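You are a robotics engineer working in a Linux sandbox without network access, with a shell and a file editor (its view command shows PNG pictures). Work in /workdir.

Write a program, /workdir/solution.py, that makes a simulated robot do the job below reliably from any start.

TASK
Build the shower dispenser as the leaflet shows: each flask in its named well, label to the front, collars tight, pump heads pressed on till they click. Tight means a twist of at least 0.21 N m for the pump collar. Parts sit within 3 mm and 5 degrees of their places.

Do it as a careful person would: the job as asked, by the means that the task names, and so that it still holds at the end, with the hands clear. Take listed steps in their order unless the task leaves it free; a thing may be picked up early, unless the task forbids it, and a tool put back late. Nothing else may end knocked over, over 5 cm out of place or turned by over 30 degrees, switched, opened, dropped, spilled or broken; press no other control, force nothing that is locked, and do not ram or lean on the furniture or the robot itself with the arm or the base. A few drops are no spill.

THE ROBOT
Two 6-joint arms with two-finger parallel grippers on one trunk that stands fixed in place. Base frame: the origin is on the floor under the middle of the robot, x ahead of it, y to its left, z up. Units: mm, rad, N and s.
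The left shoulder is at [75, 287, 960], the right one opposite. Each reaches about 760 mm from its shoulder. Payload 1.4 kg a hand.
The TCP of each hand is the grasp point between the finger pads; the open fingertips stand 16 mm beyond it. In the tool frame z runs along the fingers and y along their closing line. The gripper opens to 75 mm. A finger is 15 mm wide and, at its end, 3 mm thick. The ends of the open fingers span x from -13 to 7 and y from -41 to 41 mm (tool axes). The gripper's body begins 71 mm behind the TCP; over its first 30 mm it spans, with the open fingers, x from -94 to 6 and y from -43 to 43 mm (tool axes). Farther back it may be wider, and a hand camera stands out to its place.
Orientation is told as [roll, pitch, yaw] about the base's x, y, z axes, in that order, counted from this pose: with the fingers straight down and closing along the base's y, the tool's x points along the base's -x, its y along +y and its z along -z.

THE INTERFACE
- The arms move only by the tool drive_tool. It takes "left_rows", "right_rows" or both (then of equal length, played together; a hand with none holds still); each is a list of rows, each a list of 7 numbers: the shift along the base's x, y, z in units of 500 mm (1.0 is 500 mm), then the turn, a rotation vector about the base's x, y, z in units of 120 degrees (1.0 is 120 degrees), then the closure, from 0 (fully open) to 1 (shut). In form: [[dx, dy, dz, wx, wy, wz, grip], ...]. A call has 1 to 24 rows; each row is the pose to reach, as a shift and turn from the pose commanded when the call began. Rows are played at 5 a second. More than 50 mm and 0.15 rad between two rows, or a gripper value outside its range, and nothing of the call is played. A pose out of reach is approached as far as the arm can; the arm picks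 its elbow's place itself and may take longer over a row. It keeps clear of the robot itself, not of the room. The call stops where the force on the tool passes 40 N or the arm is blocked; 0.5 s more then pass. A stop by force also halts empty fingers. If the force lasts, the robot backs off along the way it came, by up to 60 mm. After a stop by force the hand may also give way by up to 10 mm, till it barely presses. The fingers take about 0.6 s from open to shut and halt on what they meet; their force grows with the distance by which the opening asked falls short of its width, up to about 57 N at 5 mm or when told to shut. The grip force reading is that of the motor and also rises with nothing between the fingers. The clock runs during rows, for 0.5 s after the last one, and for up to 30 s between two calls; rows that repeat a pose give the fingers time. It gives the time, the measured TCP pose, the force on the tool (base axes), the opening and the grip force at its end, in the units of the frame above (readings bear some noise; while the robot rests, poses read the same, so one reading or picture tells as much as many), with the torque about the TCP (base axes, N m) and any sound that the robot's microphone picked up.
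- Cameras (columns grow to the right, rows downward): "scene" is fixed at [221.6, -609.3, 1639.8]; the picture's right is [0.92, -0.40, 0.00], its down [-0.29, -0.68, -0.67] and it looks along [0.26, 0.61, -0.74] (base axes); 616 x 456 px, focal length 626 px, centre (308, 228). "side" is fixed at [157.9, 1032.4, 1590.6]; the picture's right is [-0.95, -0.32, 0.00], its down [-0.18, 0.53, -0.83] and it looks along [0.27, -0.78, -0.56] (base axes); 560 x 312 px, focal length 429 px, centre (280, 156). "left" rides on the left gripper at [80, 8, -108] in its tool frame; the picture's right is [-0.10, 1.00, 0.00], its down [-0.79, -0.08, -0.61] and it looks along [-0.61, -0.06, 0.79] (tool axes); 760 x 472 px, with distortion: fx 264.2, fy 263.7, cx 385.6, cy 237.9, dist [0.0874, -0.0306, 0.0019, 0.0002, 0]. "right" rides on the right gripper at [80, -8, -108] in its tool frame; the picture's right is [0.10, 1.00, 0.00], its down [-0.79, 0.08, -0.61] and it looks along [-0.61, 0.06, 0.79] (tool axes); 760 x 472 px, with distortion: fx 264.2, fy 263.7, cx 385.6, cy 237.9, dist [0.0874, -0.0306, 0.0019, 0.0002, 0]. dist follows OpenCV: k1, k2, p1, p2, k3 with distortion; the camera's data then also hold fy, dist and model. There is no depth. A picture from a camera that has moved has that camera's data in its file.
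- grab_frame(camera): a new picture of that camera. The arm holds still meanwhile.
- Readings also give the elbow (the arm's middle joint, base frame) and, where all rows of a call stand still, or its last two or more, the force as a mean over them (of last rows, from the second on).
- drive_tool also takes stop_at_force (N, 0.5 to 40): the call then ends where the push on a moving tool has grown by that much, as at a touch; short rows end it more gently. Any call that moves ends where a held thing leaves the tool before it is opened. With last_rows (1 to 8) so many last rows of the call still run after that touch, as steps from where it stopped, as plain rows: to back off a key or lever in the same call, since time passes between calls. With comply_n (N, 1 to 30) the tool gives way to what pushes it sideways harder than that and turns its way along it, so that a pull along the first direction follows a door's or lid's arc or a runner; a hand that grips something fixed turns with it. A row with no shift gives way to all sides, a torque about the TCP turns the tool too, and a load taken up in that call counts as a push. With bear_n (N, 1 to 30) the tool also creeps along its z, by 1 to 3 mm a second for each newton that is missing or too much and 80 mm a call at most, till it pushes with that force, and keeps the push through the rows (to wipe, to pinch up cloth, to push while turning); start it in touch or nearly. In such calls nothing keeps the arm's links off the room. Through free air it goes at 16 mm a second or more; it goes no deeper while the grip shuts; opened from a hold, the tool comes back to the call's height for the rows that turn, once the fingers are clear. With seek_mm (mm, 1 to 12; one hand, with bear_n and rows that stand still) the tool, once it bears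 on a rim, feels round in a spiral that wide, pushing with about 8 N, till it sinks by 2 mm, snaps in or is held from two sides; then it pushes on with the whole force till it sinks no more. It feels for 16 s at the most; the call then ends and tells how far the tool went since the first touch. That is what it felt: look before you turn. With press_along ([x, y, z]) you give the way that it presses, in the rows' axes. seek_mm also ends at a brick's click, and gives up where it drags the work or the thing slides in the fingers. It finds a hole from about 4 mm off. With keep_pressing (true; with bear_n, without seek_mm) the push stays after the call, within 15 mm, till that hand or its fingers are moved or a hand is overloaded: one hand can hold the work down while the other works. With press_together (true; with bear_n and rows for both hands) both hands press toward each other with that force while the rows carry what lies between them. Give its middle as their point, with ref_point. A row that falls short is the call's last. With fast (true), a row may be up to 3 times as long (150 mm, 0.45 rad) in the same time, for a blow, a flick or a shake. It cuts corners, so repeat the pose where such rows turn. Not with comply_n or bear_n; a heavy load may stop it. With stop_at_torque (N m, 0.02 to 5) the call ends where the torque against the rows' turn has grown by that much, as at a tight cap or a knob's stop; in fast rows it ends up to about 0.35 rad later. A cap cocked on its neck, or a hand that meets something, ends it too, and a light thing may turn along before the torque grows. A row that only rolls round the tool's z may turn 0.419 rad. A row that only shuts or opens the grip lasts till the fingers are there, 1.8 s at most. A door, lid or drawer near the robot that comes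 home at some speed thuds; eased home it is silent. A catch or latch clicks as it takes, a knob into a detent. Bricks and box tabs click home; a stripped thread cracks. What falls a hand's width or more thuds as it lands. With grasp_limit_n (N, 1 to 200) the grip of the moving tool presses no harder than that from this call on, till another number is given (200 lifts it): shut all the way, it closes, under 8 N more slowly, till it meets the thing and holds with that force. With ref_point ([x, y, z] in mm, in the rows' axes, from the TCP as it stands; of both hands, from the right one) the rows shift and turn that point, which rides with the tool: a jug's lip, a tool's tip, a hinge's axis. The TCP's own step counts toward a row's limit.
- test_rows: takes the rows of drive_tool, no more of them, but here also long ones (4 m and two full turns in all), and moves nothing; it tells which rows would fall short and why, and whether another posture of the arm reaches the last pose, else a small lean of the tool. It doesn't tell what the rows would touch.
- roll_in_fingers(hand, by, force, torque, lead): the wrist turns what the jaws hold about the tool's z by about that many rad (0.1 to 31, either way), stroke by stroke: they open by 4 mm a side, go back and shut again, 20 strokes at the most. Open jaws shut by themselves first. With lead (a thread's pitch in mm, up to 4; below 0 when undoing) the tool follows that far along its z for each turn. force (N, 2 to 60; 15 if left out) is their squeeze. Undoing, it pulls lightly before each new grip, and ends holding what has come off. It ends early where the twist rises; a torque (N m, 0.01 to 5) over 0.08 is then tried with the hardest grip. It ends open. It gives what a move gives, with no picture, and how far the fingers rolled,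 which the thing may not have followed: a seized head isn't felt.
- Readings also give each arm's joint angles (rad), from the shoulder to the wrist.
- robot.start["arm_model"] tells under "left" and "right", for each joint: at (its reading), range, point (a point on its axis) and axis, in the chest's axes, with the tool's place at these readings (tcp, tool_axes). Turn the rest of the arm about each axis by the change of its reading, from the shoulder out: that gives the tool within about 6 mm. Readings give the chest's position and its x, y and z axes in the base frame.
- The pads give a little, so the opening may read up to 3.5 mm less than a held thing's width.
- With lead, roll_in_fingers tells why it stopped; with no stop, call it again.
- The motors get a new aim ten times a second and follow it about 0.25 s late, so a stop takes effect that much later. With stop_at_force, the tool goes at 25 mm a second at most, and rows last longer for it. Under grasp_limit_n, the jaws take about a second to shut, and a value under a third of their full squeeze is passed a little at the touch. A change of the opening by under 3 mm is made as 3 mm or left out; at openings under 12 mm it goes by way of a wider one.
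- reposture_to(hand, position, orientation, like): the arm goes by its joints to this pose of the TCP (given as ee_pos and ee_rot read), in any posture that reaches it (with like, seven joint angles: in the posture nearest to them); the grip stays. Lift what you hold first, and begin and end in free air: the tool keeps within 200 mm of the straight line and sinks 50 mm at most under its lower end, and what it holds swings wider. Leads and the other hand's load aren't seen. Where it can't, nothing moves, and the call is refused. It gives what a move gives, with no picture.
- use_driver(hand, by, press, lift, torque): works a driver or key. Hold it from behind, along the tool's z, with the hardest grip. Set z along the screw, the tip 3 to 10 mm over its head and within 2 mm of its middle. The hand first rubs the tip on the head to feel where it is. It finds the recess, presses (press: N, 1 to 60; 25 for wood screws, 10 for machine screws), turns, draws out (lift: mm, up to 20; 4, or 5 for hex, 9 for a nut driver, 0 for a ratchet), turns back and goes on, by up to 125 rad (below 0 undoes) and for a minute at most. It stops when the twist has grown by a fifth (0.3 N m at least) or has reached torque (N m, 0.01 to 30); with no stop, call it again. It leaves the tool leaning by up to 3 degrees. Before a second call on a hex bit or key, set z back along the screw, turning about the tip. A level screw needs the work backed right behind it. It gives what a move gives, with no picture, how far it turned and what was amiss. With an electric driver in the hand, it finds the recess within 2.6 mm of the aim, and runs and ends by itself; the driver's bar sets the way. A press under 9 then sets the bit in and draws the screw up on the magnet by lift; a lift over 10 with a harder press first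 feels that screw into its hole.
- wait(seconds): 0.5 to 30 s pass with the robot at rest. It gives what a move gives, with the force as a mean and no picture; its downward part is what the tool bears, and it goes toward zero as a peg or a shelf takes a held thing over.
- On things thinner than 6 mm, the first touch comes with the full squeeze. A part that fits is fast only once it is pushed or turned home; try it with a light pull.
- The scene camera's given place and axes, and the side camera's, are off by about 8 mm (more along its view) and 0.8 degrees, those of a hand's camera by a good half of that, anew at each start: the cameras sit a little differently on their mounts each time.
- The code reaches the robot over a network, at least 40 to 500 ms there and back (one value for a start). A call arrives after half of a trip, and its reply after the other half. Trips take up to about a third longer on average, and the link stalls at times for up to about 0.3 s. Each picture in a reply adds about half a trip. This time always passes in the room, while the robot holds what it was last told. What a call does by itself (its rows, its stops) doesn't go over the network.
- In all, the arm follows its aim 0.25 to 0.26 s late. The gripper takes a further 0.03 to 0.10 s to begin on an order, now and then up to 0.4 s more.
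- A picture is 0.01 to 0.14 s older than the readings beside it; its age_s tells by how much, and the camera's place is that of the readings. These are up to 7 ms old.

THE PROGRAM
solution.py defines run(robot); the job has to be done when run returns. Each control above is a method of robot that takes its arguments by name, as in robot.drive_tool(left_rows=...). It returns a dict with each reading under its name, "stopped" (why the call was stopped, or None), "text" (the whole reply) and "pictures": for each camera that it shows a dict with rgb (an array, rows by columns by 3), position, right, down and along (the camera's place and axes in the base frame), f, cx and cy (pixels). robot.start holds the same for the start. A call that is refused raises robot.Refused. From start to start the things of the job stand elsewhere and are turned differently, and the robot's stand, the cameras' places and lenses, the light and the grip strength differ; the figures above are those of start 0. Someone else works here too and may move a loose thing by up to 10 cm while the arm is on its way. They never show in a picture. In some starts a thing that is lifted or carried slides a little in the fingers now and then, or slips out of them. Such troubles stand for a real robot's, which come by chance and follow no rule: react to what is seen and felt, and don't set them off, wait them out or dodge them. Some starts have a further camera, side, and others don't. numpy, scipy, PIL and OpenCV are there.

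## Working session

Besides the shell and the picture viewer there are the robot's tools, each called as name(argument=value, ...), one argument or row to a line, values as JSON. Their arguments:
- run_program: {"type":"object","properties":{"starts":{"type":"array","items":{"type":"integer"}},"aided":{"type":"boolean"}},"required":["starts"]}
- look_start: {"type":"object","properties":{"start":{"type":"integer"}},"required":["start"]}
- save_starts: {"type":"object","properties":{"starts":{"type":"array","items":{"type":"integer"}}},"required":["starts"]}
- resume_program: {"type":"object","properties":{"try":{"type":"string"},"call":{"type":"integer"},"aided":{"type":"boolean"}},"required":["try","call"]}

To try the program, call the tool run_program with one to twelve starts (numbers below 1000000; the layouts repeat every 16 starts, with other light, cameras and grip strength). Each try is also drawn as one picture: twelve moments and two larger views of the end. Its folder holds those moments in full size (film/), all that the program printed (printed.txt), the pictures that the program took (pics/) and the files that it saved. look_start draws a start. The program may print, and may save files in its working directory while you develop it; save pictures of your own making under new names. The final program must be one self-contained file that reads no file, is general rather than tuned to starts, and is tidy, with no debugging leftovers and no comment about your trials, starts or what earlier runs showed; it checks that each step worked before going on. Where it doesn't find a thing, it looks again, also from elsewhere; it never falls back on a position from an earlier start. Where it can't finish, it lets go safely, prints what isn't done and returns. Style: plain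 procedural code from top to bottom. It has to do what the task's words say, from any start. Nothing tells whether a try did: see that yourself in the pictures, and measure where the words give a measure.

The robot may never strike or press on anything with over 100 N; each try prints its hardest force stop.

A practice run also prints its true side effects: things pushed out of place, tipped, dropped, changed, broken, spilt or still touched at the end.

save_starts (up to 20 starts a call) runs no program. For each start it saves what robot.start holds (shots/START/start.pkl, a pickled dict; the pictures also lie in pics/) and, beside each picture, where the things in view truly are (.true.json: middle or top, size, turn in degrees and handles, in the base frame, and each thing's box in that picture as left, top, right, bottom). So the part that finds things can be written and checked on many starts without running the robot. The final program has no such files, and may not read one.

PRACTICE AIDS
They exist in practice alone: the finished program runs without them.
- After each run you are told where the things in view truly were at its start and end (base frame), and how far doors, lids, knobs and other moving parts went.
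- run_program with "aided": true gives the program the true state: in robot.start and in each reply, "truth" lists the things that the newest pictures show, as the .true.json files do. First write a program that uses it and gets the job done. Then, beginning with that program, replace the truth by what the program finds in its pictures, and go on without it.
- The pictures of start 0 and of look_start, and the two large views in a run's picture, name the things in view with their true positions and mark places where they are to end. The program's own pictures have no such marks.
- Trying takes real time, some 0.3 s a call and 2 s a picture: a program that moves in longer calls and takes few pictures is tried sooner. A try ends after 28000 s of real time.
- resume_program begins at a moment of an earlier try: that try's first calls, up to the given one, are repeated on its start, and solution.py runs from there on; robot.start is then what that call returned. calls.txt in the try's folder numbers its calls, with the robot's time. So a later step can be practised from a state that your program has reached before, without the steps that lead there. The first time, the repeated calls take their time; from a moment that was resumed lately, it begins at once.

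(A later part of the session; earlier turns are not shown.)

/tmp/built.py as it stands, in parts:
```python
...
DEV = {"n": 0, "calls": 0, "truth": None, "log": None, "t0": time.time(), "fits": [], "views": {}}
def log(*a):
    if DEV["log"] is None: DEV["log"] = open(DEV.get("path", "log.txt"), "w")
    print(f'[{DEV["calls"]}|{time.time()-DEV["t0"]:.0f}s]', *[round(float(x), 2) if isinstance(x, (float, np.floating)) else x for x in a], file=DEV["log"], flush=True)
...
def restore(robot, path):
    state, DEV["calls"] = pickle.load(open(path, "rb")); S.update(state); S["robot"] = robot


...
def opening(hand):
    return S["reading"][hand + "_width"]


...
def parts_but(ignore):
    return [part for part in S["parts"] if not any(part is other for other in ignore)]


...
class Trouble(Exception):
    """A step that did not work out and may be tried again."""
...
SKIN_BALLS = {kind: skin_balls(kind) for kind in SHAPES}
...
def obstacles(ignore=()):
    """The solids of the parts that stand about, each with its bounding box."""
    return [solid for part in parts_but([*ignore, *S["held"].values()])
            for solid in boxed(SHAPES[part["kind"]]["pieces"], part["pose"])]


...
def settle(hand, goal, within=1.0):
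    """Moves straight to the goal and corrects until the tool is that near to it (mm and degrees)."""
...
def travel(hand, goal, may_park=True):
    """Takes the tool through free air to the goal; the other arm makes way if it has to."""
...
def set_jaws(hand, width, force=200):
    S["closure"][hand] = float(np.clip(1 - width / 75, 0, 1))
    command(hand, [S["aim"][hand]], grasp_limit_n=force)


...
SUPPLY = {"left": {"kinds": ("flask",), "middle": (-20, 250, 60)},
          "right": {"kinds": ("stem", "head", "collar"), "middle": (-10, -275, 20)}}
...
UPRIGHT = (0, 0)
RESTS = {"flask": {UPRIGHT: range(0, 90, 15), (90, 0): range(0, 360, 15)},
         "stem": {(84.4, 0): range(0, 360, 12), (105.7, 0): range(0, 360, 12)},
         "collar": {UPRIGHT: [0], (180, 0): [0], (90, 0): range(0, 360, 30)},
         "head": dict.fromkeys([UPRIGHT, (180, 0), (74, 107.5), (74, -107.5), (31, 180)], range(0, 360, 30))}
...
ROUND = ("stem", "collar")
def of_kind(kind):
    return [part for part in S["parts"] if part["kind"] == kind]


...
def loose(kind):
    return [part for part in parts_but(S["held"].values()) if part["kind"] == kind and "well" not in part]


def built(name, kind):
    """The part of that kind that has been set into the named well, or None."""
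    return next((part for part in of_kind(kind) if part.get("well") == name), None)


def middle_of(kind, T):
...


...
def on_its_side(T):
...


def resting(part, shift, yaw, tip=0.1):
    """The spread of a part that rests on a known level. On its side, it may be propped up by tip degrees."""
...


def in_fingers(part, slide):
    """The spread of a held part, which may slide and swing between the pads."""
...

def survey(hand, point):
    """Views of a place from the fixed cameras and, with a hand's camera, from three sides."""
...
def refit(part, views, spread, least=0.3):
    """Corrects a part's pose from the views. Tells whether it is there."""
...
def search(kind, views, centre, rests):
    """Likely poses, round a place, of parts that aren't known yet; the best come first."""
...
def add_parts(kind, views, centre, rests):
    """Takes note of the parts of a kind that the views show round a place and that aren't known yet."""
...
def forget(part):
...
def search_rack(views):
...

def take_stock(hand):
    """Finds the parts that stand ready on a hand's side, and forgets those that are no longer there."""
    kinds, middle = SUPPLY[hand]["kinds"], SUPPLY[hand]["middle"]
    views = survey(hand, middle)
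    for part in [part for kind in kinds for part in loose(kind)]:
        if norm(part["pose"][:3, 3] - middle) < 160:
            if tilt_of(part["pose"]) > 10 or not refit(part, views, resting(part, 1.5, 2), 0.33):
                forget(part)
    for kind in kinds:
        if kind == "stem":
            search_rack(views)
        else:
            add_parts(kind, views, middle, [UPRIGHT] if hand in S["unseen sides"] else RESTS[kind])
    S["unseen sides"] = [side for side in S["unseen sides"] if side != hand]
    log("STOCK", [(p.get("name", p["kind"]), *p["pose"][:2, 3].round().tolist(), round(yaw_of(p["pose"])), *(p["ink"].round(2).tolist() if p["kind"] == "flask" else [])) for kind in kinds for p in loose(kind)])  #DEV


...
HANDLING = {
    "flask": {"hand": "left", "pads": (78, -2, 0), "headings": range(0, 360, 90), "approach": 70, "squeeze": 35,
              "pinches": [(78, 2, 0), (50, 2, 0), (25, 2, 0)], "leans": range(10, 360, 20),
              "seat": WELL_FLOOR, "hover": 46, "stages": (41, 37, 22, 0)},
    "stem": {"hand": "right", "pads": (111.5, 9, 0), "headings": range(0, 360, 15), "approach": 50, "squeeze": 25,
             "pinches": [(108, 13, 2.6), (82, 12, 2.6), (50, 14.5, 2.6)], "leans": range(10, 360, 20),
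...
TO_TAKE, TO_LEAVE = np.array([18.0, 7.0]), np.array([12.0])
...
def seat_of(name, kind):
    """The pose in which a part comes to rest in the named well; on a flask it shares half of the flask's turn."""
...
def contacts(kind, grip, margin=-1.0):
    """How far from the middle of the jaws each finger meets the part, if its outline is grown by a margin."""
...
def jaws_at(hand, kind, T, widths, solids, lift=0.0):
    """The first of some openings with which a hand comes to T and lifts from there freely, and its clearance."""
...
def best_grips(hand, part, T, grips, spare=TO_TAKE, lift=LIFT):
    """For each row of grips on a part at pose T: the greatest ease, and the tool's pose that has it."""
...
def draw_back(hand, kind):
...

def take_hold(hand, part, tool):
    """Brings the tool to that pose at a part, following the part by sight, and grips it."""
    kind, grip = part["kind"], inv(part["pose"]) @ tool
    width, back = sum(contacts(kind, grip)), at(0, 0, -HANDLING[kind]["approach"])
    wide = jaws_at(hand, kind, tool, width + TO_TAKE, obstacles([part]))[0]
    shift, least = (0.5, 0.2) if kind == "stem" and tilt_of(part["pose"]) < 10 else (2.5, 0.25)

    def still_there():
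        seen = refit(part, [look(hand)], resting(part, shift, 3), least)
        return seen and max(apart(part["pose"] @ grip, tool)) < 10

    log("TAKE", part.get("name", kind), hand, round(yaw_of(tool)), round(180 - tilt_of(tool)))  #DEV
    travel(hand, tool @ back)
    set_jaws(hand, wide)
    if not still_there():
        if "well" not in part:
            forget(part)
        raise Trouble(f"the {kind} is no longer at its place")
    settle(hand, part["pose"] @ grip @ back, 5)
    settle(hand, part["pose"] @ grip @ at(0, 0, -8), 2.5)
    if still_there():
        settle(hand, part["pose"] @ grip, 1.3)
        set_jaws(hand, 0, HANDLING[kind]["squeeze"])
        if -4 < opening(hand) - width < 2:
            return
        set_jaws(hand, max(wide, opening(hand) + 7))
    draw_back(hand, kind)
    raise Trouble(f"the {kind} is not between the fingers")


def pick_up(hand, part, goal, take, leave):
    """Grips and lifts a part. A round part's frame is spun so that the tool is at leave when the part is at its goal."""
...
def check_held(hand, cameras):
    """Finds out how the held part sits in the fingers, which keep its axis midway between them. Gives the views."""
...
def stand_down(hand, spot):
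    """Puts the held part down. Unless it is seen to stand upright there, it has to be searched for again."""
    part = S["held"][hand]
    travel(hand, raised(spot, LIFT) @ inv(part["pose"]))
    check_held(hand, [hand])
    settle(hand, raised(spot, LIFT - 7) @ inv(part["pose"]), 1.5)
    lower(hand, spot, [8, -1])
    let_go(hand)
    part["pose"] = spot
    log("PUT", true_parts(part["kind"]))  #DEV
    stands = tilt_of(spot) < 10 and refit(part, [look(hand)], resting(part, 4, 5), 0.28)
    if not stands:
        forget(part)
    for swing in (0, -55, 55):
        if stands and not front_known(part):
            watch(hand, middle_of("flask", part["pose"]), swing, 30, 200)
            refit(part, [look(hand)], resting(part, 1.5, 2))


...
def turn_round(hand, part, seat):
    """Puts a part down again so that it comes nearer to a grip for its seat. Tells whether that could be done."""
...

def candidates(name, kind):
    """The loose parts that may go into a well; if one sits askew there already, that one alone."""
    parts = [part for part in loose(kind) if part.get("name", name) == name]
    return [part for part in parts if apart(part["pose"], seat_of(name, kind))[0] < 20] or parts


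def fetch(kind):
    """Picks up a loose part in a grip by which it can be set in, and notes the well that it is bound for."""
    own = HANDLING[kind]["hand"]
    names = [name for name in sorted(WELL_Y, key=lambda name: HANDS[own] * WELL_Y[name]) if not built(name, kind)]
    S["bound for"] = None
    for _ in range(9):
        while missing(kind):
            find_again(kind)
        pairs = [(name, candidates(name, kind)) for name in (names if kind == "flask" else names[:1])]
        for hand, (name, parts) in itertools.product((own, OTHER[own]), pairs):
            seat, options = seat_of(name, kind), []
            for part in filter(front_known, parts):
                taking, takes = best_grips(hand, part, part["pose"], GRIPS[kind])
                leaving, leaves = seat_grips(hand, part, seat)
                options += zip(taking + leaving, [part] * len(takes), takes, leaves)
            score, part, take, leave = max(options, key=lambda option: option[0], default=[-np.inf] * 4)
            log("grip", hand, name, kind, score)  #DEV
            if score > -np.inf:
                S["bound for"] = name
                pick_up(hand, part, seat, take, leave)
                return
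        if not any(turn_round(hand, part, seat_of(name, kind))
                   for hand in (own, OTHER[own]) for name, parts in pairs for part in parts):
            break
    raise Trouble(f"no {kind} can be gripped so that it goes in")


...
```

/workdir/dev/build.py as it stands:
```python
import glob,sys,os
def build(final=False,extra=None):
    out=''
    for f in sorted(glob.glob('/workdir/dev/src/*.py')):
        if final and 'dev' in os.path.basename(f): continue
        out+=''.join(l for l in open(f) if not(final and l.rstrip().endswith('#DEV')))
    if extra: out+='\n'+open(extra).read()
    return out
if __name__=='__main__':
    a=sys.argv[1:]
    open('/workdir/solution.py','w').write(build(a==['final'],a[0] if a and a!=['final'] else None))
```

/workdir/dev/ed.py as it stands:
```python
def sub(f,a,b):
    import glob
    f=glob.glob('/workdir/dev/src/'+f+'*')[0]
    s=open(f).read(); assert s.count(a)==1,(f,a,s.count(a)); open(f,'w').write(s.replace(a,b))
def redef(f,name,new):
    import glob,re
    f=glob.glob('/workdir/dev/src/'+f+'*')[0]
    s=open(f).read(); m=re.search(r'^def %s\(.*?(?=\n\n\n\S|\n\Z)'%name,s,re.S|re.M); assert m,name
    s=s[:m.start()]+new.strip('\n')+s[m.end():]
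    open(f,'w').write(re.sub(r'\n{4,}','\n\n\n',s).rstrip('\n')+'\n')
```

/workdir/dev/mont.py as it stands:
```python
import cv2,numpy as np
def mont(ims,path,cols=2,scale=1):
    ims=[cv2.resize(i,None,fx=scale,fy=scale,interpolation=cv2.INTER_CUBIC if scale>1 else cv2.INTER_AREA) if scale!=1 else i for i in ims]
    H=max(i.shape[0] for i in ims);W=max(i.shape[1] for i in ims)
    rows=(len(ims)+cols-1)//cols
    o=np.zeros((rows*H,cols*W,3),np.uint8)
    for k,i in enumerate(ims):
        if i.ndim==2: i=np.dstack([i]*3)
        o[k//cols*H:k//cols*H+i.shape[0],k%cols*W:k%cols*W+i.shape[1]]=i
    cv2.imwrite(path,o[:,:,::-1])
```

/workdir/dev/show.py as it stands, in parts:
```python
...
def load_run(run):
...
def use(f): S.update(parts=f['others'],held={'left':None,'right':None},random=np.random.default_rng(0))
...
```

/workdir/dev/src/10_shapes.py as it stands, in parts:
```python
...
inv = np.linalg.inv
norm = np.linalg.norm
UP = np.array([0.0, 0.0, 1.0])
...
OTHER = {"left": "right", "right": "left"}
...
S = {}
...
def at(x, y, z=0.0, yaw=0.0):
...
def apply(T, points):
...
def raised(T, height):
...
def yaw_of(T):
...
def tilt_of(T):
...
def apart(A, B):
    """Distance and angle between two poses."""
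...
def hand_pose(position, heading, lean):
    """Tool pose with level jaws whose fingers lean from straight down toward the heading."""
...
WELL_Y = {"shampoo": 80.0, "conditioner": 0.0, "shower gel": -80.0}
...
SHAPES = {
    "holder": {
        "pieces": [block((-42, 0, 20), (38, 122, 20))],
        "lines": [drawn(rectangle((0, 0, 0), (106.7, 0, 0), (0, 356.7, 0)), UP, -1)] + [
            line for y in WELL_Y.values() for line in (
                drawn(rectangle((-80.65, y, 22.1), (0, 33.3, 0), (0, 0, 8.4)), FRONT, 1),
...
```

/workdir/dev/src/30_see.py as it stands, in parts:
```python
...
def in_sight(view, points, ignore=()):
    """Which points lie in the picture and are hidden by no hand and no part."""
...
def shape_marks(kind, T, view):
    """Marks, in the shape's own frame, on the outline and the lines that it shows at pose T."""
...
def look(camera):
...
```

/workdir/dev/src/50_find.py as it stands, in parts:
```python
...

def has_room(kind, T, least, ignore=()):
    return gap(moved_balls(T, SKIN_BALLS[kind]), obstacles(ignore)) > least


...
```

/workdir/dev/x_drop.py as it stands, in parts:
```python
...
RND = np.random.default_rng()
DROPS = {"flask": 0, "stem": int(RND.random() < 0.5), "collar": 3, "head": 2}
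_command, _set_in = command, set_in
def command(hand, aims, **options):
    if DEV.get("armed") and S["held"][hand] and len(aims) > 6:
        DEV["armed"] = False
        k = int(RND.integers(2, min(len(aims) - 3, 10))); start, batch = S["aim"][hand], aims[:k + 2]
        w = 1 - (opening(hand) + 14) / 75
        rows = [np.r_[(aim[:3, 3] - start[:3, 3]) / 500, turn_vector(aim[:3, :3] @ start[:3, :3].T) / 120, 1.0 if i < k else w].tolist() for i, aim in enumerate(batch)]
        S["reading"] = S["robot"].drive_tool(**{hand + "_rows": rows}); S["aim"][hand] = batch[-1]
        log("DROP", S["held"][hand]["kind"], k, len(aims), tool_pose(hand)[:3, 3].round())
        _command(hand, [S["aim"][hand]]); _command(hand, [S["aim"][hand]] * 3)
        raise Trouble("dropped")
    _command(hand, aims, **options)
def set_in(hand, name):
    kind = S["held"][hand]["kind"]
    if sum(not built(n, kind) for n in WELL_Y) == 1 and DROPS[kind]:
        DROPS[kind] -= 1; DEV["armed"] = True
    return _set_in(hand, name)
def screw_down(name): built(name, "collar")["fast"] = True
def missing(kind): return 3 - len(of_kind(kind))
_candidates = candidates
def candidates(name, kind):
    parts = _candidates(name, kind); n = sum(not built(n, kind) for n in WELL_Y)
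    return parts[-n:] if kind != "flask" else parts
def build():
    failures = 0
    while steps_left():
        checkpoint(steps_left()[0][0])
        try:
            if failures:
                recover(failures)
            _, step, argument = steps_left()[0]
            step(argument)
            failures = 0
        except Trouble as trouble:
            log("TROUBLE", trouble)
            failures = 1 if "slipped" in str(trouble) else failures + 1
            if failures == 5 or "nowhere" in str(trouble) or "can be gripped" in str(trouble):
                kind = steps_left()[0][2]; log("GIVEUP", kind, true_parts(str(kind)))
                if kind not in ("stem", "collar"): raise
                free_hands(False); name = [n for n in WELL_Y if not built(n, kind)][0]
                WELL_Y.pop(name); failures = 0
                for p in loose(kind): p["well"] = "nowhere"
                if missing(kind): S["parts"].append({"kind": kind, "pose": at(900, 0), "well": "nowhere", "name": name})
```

```bash
cd /workdir/dev; cat > /tmp/e.py <<'E'
import sys,re; sys.path.insert(0,'/workdir/dev')
from ed import *
redef('60','is_sure','''
def is_sure(kind, grip, within=1.0):
    """Whether the pads meet a part evenly and well inside their outline, and the palm stays off it."""
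    x, _, z = apply(inv(grip), SKIN_BALLS[kind][:, :3]).T
    return np.ptp([contacts(kind, grip, margin) for margin in (1.2, -2)]) < within and not ((z < -52) & (x < 15)).any()
''')
redef('60','take_hold','''
def take_hold(hand, part, tool):
    """Brings the tool to that pose at a part, following the part by sight, and grips it."""
    kind, grip = part["kind"], inv(part["pose"]) @ tool
    width, back = sum(contacts(kind, grip)), at(0, 0, -HANDLING[kind]["approach"])
    wide = jaws_at(hand, kind, tool, width + TO_TAKE, obstacles([part]))[0]
    shift, least = (0.5, 0.2) if kind == "stem" and tilt_of(part["pose"]) < 10 else (2.5, 0.25)

    def still_there():
        view = look(hand)
        hidden = in_sight(view, apply(part["pose"], shape_marks(kind, part["pose"], view)[:, :3])).mean() < 0.6
        seen = refit(part, [view], resting(part, shift, 3), least)
        return (seen or hidden) and max(apart(part["pose"] @ grip, tool)) < 10

    log("TAKE", part.get("name", kind), hand, round(yaw_of(tool)), round(180 - tilt_of(tool)))  #DEV
    travel(hand, tool @ back)
    set_jaws(hand, wide)
    if still_there():
        settle(hand, part["pose"] @ grip @ back, 5)
        settle(hand, part["pose"] @ grip @ at(0, 0, -8), 2.5)
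        if still_there() or kind in ROUND:
            settle(hand, part["pose"] @ grip, 1.3)
            set_jaws(hand, 0, HANDLING[kind]["squeeze"])
            if -4 < opening(hand) - width < 2:
                return
            set_jaws(hand, max(wide, opening(hand) + 7))
        draw_back(hand, kind)
    if "well" not in part:
        forget(part)
    raise Trouble(f"the {kind} is not where it was seen")
''')
sub('60','''    check_held(hand, [hand])
    settle(hand, raised(spot''','''    refit(part, [look(hand)], in_fingers(part, 4))
    settle(hand, raised(spot''')
sub('60','''def candidates(name''','''def clear_out(hand, part, _seat):
    """Takes a part out of a cramped place by whatever grip there is room for. Tells whether there is one."""
    kind, grips = part["kind"], []
    for share, beyond, heading, lean in itertools.product((0.25, 0.5, 0.75), (10, 14), range(0, 360, 15),
                                                          range(-15, 66, 5)):
        point = apply(part["pose"], share * SHAPES[kind]["height"] * UP)
        grip = inv(part["pose"]) @ hand_pose(point, heading, lean) @ at(-2.6, 0, -beyond)
        sides = contacts(kind, grip)
        grip = grip @ at(0, (sides[0] - sides[1]) / 2)
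        if sum(sides) < 60 and is_sure(kind, grip, 4):
            grips.append((sum(sides), [grip]))
    eases, tools = best_grips(hand, part, part["pose"], grips)
    if eases.max() == -np.inf:
        return False
    tool = tools[np.argmax(eases - [abs(width - SHAPES[kind]["width"]) for width, _ in grips])]
    log("TURN", hand, kind, "c", (eases > -np.inf).sum(), sum(contacts(kind, inv(part["pose"]) @ tool)))  #DEV
    pick_up(hand, part, part["pose"], tool, tool)
    put_away(hand)
    return True


def candidates(name''')
sub('60','''        if not any(turn_round(hand, part, seat_of(name, kind))
''','''        if not any(shift(hand, part, seat_of(name, kind)) for shift in (turn_round, clear_out)
''')
redef('50','take_stock','''
def take_stock(hand):
    """Finds afresh the parts that are on a hand's side. A flask that still stands there keeps what is known of it."""
    kinds, middle = SUPPLY[hand]["kinds"], SUPPLY[hand]["middle"]
    views = survey(hand, middle)
    for part in [part for kind in kinds for part in loose(kind) if norm(part["pose"][:3, 3] - middle) < 160]:
        if part["kind"] != "flask" or on_its_side(part["pose"]) or not refit(part, views, resting(part, 1.5, 2), 0.33):
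            S["parts"] = parts_but([part])
    for kind in kinds:
        if kind == "stem":
            search_rack(views)
        else:
            add_parts(kind, views, middle, [UPRIGHT] if hand in S["unseen sides"] else RESTS[kind])
    S["unseen sides"] = [side for side in S["unseen sides"] if side != hand]
    log("STOCK", [(p.get("name", p["kind"]), *p["pose"][:2, 3].round().tolist(), round(yaw_of(p["pose"])), *(p["ink"].round(2).tolist() if p["kind"] == "flask" else [])) for kind in kinds for p in loose(kind)])  #DEV
''')
E
python /tmp/e.py
cat > t_cramp.py <<'E'
from lib import *
import glob
CASES=[(0,'collar',312),(1,'head',549),(2,'collar',261),(3,'collar',308),(4,'collar',293),(4,'head',334),(6,'collar',280),(7,'collar',305),(8,'head',535)]
def pick_up(hand,part,g,T,T2): print('   ',round(yaw_of(T)),round(float(np.degrees(np.arcsin(-T[2,0])))),T[:3,3].round())
def put_away(h): pass
for s,kind,c in CASES:
    cps=sorted((int(re.search(r'cp_(\d+)',p)[1]),p) for p in glob.glob(f'/workdir/runs/017_start{s}/cp_*'))
    restore(None,[p for n,p in cps if n>=c][0]); S['berth']=0
    part=max([p for p in of_kind(kind) if p['pose'][2,3]<60 and p['pose'][0,3]<800],key=lambda p:p['pose'][1,3])
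    print(s,kind,middle_of(kind,part['pose']).round(),round(tilt_of(part['pose'])),round(yaw_of(part['pose'])),any(clear_out(h,part,None) for h in ('right','left')),flush=True)
E
OMP_NUM_THREADS=1 python t_cramp.py
```

```text
[313|4s] TURN right collar c 26 34.25
[313|4s] TAKE collar right 90 40Traceback (most recent call last):
  File "/tmp/built.py", line 923, in command
    S["reading"] = S["robot"].drive_tool(**{hand + "_rows": rows}, **options)
                   ^^^^^^^^^^^^^^^^^^^^^
AttributeError: 'NoneType' object has no attribute 'drive_tool'

During handling of the above exception, another exception occurred:

Traceback (most recent call last):
  File "/workdir/dev/t_cramp.py", line 10, in <module>
    print(s,kind,middle_of(kind,part['pose']).round(),round(tilt_of(part['pose'])),round(yaw_of(part['pose'])),any(clear_out(h,part,None) for h in ('right','left')),flush=True)
                                                                                                               ~~~^^^^^^^^^^^^^^^^^^^^^^^^^^^^^^^^^^^^^^^^^^^^^^^^^^
  File "/workdir/dev/t_cramp.py", line 10, in <genexpr>
    print(s,kind,middle_of(kind,part['pose']).round(),round(tilt_of(part['pose'])),round(yaw_of(part['pose'])),any(clear_out(h,part,None) for h in ('right','left')),flush=True)
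                                                                                                                   ~~~~~~~~~^^^^^^^^^^^^^
  File "/tmp/built.py", line 1542, in clear_out
    pick_up(hand, part, part["pose"], tool, tool)
    ~~~~~~~^^^^^^^^^^^^^^^^^^^^^^^^^^^^^^^^^^^^^^
  File "/tmp/built.py", line 1438, in pick_up
    take_hold(hand, part, take)
    ~~~~~~~~~^^^^^^^^^^^^^^^^^^
  File "/tmp/built.py", line 1418, in take_hold
    travel(hand, tool @ back)
    ~~~~~~^^^^^^^^^^^^^^^^^^^
  File "/tmp/built.py", line 983, in travel
    drive(hand, poses)
    ~~~~~^^^^^^^^^^^^^
  File "/tmp/built.py", line 948, in drive
    command(hand, aims[1:])
    ~~~~~~~^^^^^^^^^^^^^^^^
  File "/tmp/built.py", line 924, in command
    except S["robot"].Refused as refusal:
           ^^^^^^^^^^^^^^^^^^
AttributeError: 'NoneType' object has no attribute 'Refused'
```

```bash
cd /workdir/dev; sed -i 's/^for s,kind,c in CASES:/import lib; lib.pick_up=pick_up; lib.put_away=put_away\n&/' t_cramp.py; OMP_NUM_THREADS=1 python t_cramp.py 2>&1 | tail -30
```

```text
[313|4s] TURN right collar c 26 34.25
    90 40 [  -0. -144.   30.]
0 collar [  -0. -137.   17.] 91 -92 True
[552|7s] TURN right head c 55 29.32
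    75 45 [  16. -236.   27.]
1 head [  17. -222.   13.] 72 55 True
[262|10s] TURN right collar c 2 33.85
    90 25 [ -14. -158.   30.]
2 collar [ -14. -155.   11.] 180 0 True
[309|14s] TURN right collar c 13 33.85
    90 35 [ -17. -147.   29.]
3 collar [ -17. -141.   11.] 180 0 True
[294|17s] TURN right collar c 5 33.85
    90 45 [  13. -139.   23.]
4 collar [  13. -131.   11.] 0 0 True
[337|21s] TURN right head c 1 26.74
    -90 5 [ -30. -140.   26.]
4 head [ -29. -145.   14.] 72 36 True
[281|24s] TURN right collar c 28 33.85
    75 35 [  16. -147.   29.]
6 collar [  17. -141.   11.] 180 0 True
[306|30s] TURN right collar c 18 33.85
    -90 5 [ -14. -142.   31.]
7 collar [ -14. -141.   11.] 180 0 True
[538|35s] TURN right head c 1 48.95
    90 25 [ -53. -159.   32.]
8 head [ -42. -157.   15.] 0 -13 True
```

```bash
cd /workdir/dev; cat > /tmp/e.py <<'E'
import sys,re; sys.path.insert(0,'/workdir/dev')
from ed import *
sub('60','def clear_out(hand, part, _seat):','def clear_out(hand, part):')
sub('60','''        if not any(shift(hand, part, seat_of(name, kind)) for shift in (turn_round, clear_out)
                   for hand in (own, OTHER[own]) for name, parts in pairs for part in parts):
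''','''        tries = [(hand, part, name) for hand in (own, OTHER[own]) for name, parts in pairs for part in parts]
        if not (any(turn_round(hand, part, seat_of(name, kind)) for hand, part, name in tries)
                or any(clear_out(hand, part) for hand, part, _ in tries)):
''')
s=open('/workdir/dev/x_drop.py').read()
s=s.replace('"stem": int(RND.random() < 0.5), "collar": 3, "head": 2','"stem": 2, "collar": 2, "head": 3')
s=s.replace('''    if sum(not built(n, kind) for n in WELL_Y) == 1 and DROPS[kind]:
        DROPS[kind] -= 1; DEV["armed"] = True
''','''    DEV["before"] = None
    if DROPS[kind]:
        DROPS[kind] -= 1; DEV["armed"] = True; DEV["before"] = [p["pose"][:3, 3] for p in loose(kind)]
''')
s=s.replace('''parts = _candidates(name, kind); n = sum(not built(n, kind) for n in WELL_Y)
    return parts[-n:] if kind != "flask" else parts''','''parts = _candidates(name, kind)
    if not DEV.get("before") or kind == "flask": return parts
    return [max(parts, key=lambda p: min(norm(p["pose"][:3, 3] - b) for b in DEV["before"]))]''')
s=s.replace('''name = [n for n in WELL_Y if not built(n, kind)][0]
                WELL_Y.pop(name); failures = 0
                for p in loose(kind): p["well"] = "nowhere"
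''','''name = [n for n in WELL_Y if not built(n, kind)][-1]
                if not missing(kind): candidates(name, kind)[0]["well"] = "nowhere"
                WELL_Y.pop(name); failures = 0; DEV["before"] = None
                if len(WELL_Y) == 1: DROPS[kind] = 0
''')
s=s.replace('min(len(aims) - 3, 10)','min(len(aims) - 3, 11)')
open('/workdir/dev/x_drop.py','w').write(s)
E
python /tmp/e.py; export OMP_NUM_THREADS=1 OPENBLAS_NUM_THREADS=1
(timeout 500 python mock.py $(seq 0 2 30) > /tmp/o1 2>&1 &  timeout 500 python mock.py $(seq 1 2 31) > /tmp/o2 2>&1; wait); cat /tmp/o1 /tmp/o2 | grep -v "ok.*troubles 0" | cut -c1-160; cat /tmp/o1 /tmp/o2 | wc -l; python build.py x_drop.py
```

```text
Traceback (most recent call last):
  File "/workdir/dev/mock.py", line 64, in <module>
    build(); res='ok'
    ~~~~~^^
  File "/tmp/built_m.py", line 1871, in build
    step(argument)
    ~~~~^^^^^^^^^^
  File "/tmp/built_m.py", line 1811, in fit_one
    fetch(kind)
    ~~~~~^^^^^^
  File "/tmp/built_m.py", line 1572, in fetch
    pick_up(hand, part, seat, take, leave)
    ~~~~~~~^^^^^^^^^^^^^^^^^^^^^^^^^^^^^^^
  File "/tmp/built_m.py", line 1438, in pick_up
    take_hold(hand, part, take)
    ~~~~~~~~~^^^^^^^^^^^^^^^^^^
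  File "/tmp/built_m.py", line 1420, in take_hold
    if still_there():
       ~~~~~~~~~~~^^
  File "/tmp/built_m.py", line 1413, in still_there
    hidden = in_sight(view, apply(part["pose"], shape_marks(kind, part["pose"], view)[:, :3])).mean() < 0.6
                                                ~~~~~~~~~~~^^^^^^^^^^^^^^^^^^^^^^^^^^
  File "/tmp/built_m.py", line 518, in shape_marks
    shape, eye = SHAPES[kind], apply(inv(T), view["pose"][:3, 3])
                                             ~~~~^^^^^^^^
KeyError: 'pose'
Traceback (most recent call last):
  File "/workdir/dev/mock.py", line 64, in <module>
    build(); res='ok'
    ~~~~~^^
  File "/tmp/built_m.py", line 1871, in build
    step(argument)
    ~~~~^^^^^^^^^^
  File "/tmp/built_m.py", line 1811, in fit_one
    fetch(kind)
    ~~~~~^^^^^^
  File "/tmp/built_m.py", line 1572, in fetch
    pick_up(hand, part, seat, take, leave)
    ~~~~~~~^^^^^^^^^^^^^^^^^^^^^^^^^^^^^^^
  File "/tmp/built_m.py", line 1438, in pick_up
    take_hold(hand, part, take)
    ~~~~~~~~~^^^^^^^^^^^^^^^^^^
  File "/tmp/built_m.py", line 1420, in take_hold
    if still_there():
       ~~~~~~~~~~~^^
  File "/tmp/built_m.py", line 1413, in still_there
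    hidden = in_sight(view, apply(part["pose"], shape_marks(kind, part["pose"], view)[:, :3])).mean() < 0.6
                                                ~~~~~~~~~~~^^^^^^^^^^^^^^^^^^^^^^^^^^
  File "/tmp/built_m.py", line 518, in shape_marks
    shape, eye = SHAPES[kind], apply(inv(T), view["pose"][:3, 3])
                                             ~~~~^^^^^^^^
KeyError: 'pose'
52
```

```bash
cd /workdir/dev; cat > /tmp/e.py <<'E'
import sys,re; sys.path.insert(0,'/workdir/dev')
from ed import *
sub('60','''        hidden = in_sight(view, apply(part["pose"], shape_marks(kind, part["pose"], view)[:, :3])).mean() < 0.6
        seen = refit(part, [view], resting(part, shift, 3), least)
        return (seen or hidden) and max''','''        there = refit(part, [view], resting(part, shift, 3), least) or share_in_sight(part, view) < 0.5
        return there and max''')
sub('50','def has_room(','''def share_in_sight(part, view):
    return in_sight(view, apply(part["pose"], shape_marks(part["kind"], part["pose"], view)[:, :3])).mean()


def has_room(''')
E
python /tmp/e.py; cat > /tmp/t.py <<'E'
import sys; sys.path.insert(0,'/workdir/dev')
from show import *
import collections
D=collections.defaultdict(list)
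for s in range(12):
    fits,view=load_run(f'017_start{s}'); L=open(f'/workdir/runs/017_start{s}/log.txt').read()
    for m in re.finditer(r'TAKE.*?fit#(\d+)',L,re.S):
        for j in (0,1):
            if int(m[1])+j>=len(fits): continue
            f=fits[int(m[1])+j]; use(f)
            if len(f['views'])==1 and tilt_of(f['T'])<10: D[f['kind'],j].append(share_in_sight({'kind':f['kind'],'pose':f['T']},view(f['views'][0])))
for k in sorted(D): print(k,len(D[k]),np.percentile(D[k],[0,10,50,90]))
E
python /tmp/t.py
```

```text
('collar', 0) 41 [1. 1. 1. 1.]
('collar', 1) 42 [0.87 1.   1.   1.  ]
('flask', 0) 42 [0.86 1.   1.   1.  ]
('flask', 1) 37 [0.75 1.   1.   1.  ]
('head', 0) 40 [0.71 1.   1.   1.  ]
('head', 1) 41 [0.55 1.   1.   1.  ]
('stem', 0) 34 [0.73 0.73 0.74 0.75]
('stem', 1) 34 [0.72 0.73 0.74 0.75]
```

```bash
cd /workdir/dev; sed -i 's/share_in_sight(part, view) < 0.5/share_in_sight(part, view) < 0.55/' src/60_handle.py; export OMP_NUM_THREADS=1 OPENBLAS_NUM_THREADS=1
(timeout 500 python mock.py $(seq 0 2 30) > /tmp/o1 2>&1 &  timeout 500 python mock.py $(seq 1 2 31) > /tmp/o2 2>&1; wait); cat /tmp/o1 /tmp/o2 | grep -v "ok.*troubles 0" | cut -c1-160 | tail -20; cat /tmp/o1 /tmp/o2 | wc -l; python build.py x_drop.py
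```

```text
31
```

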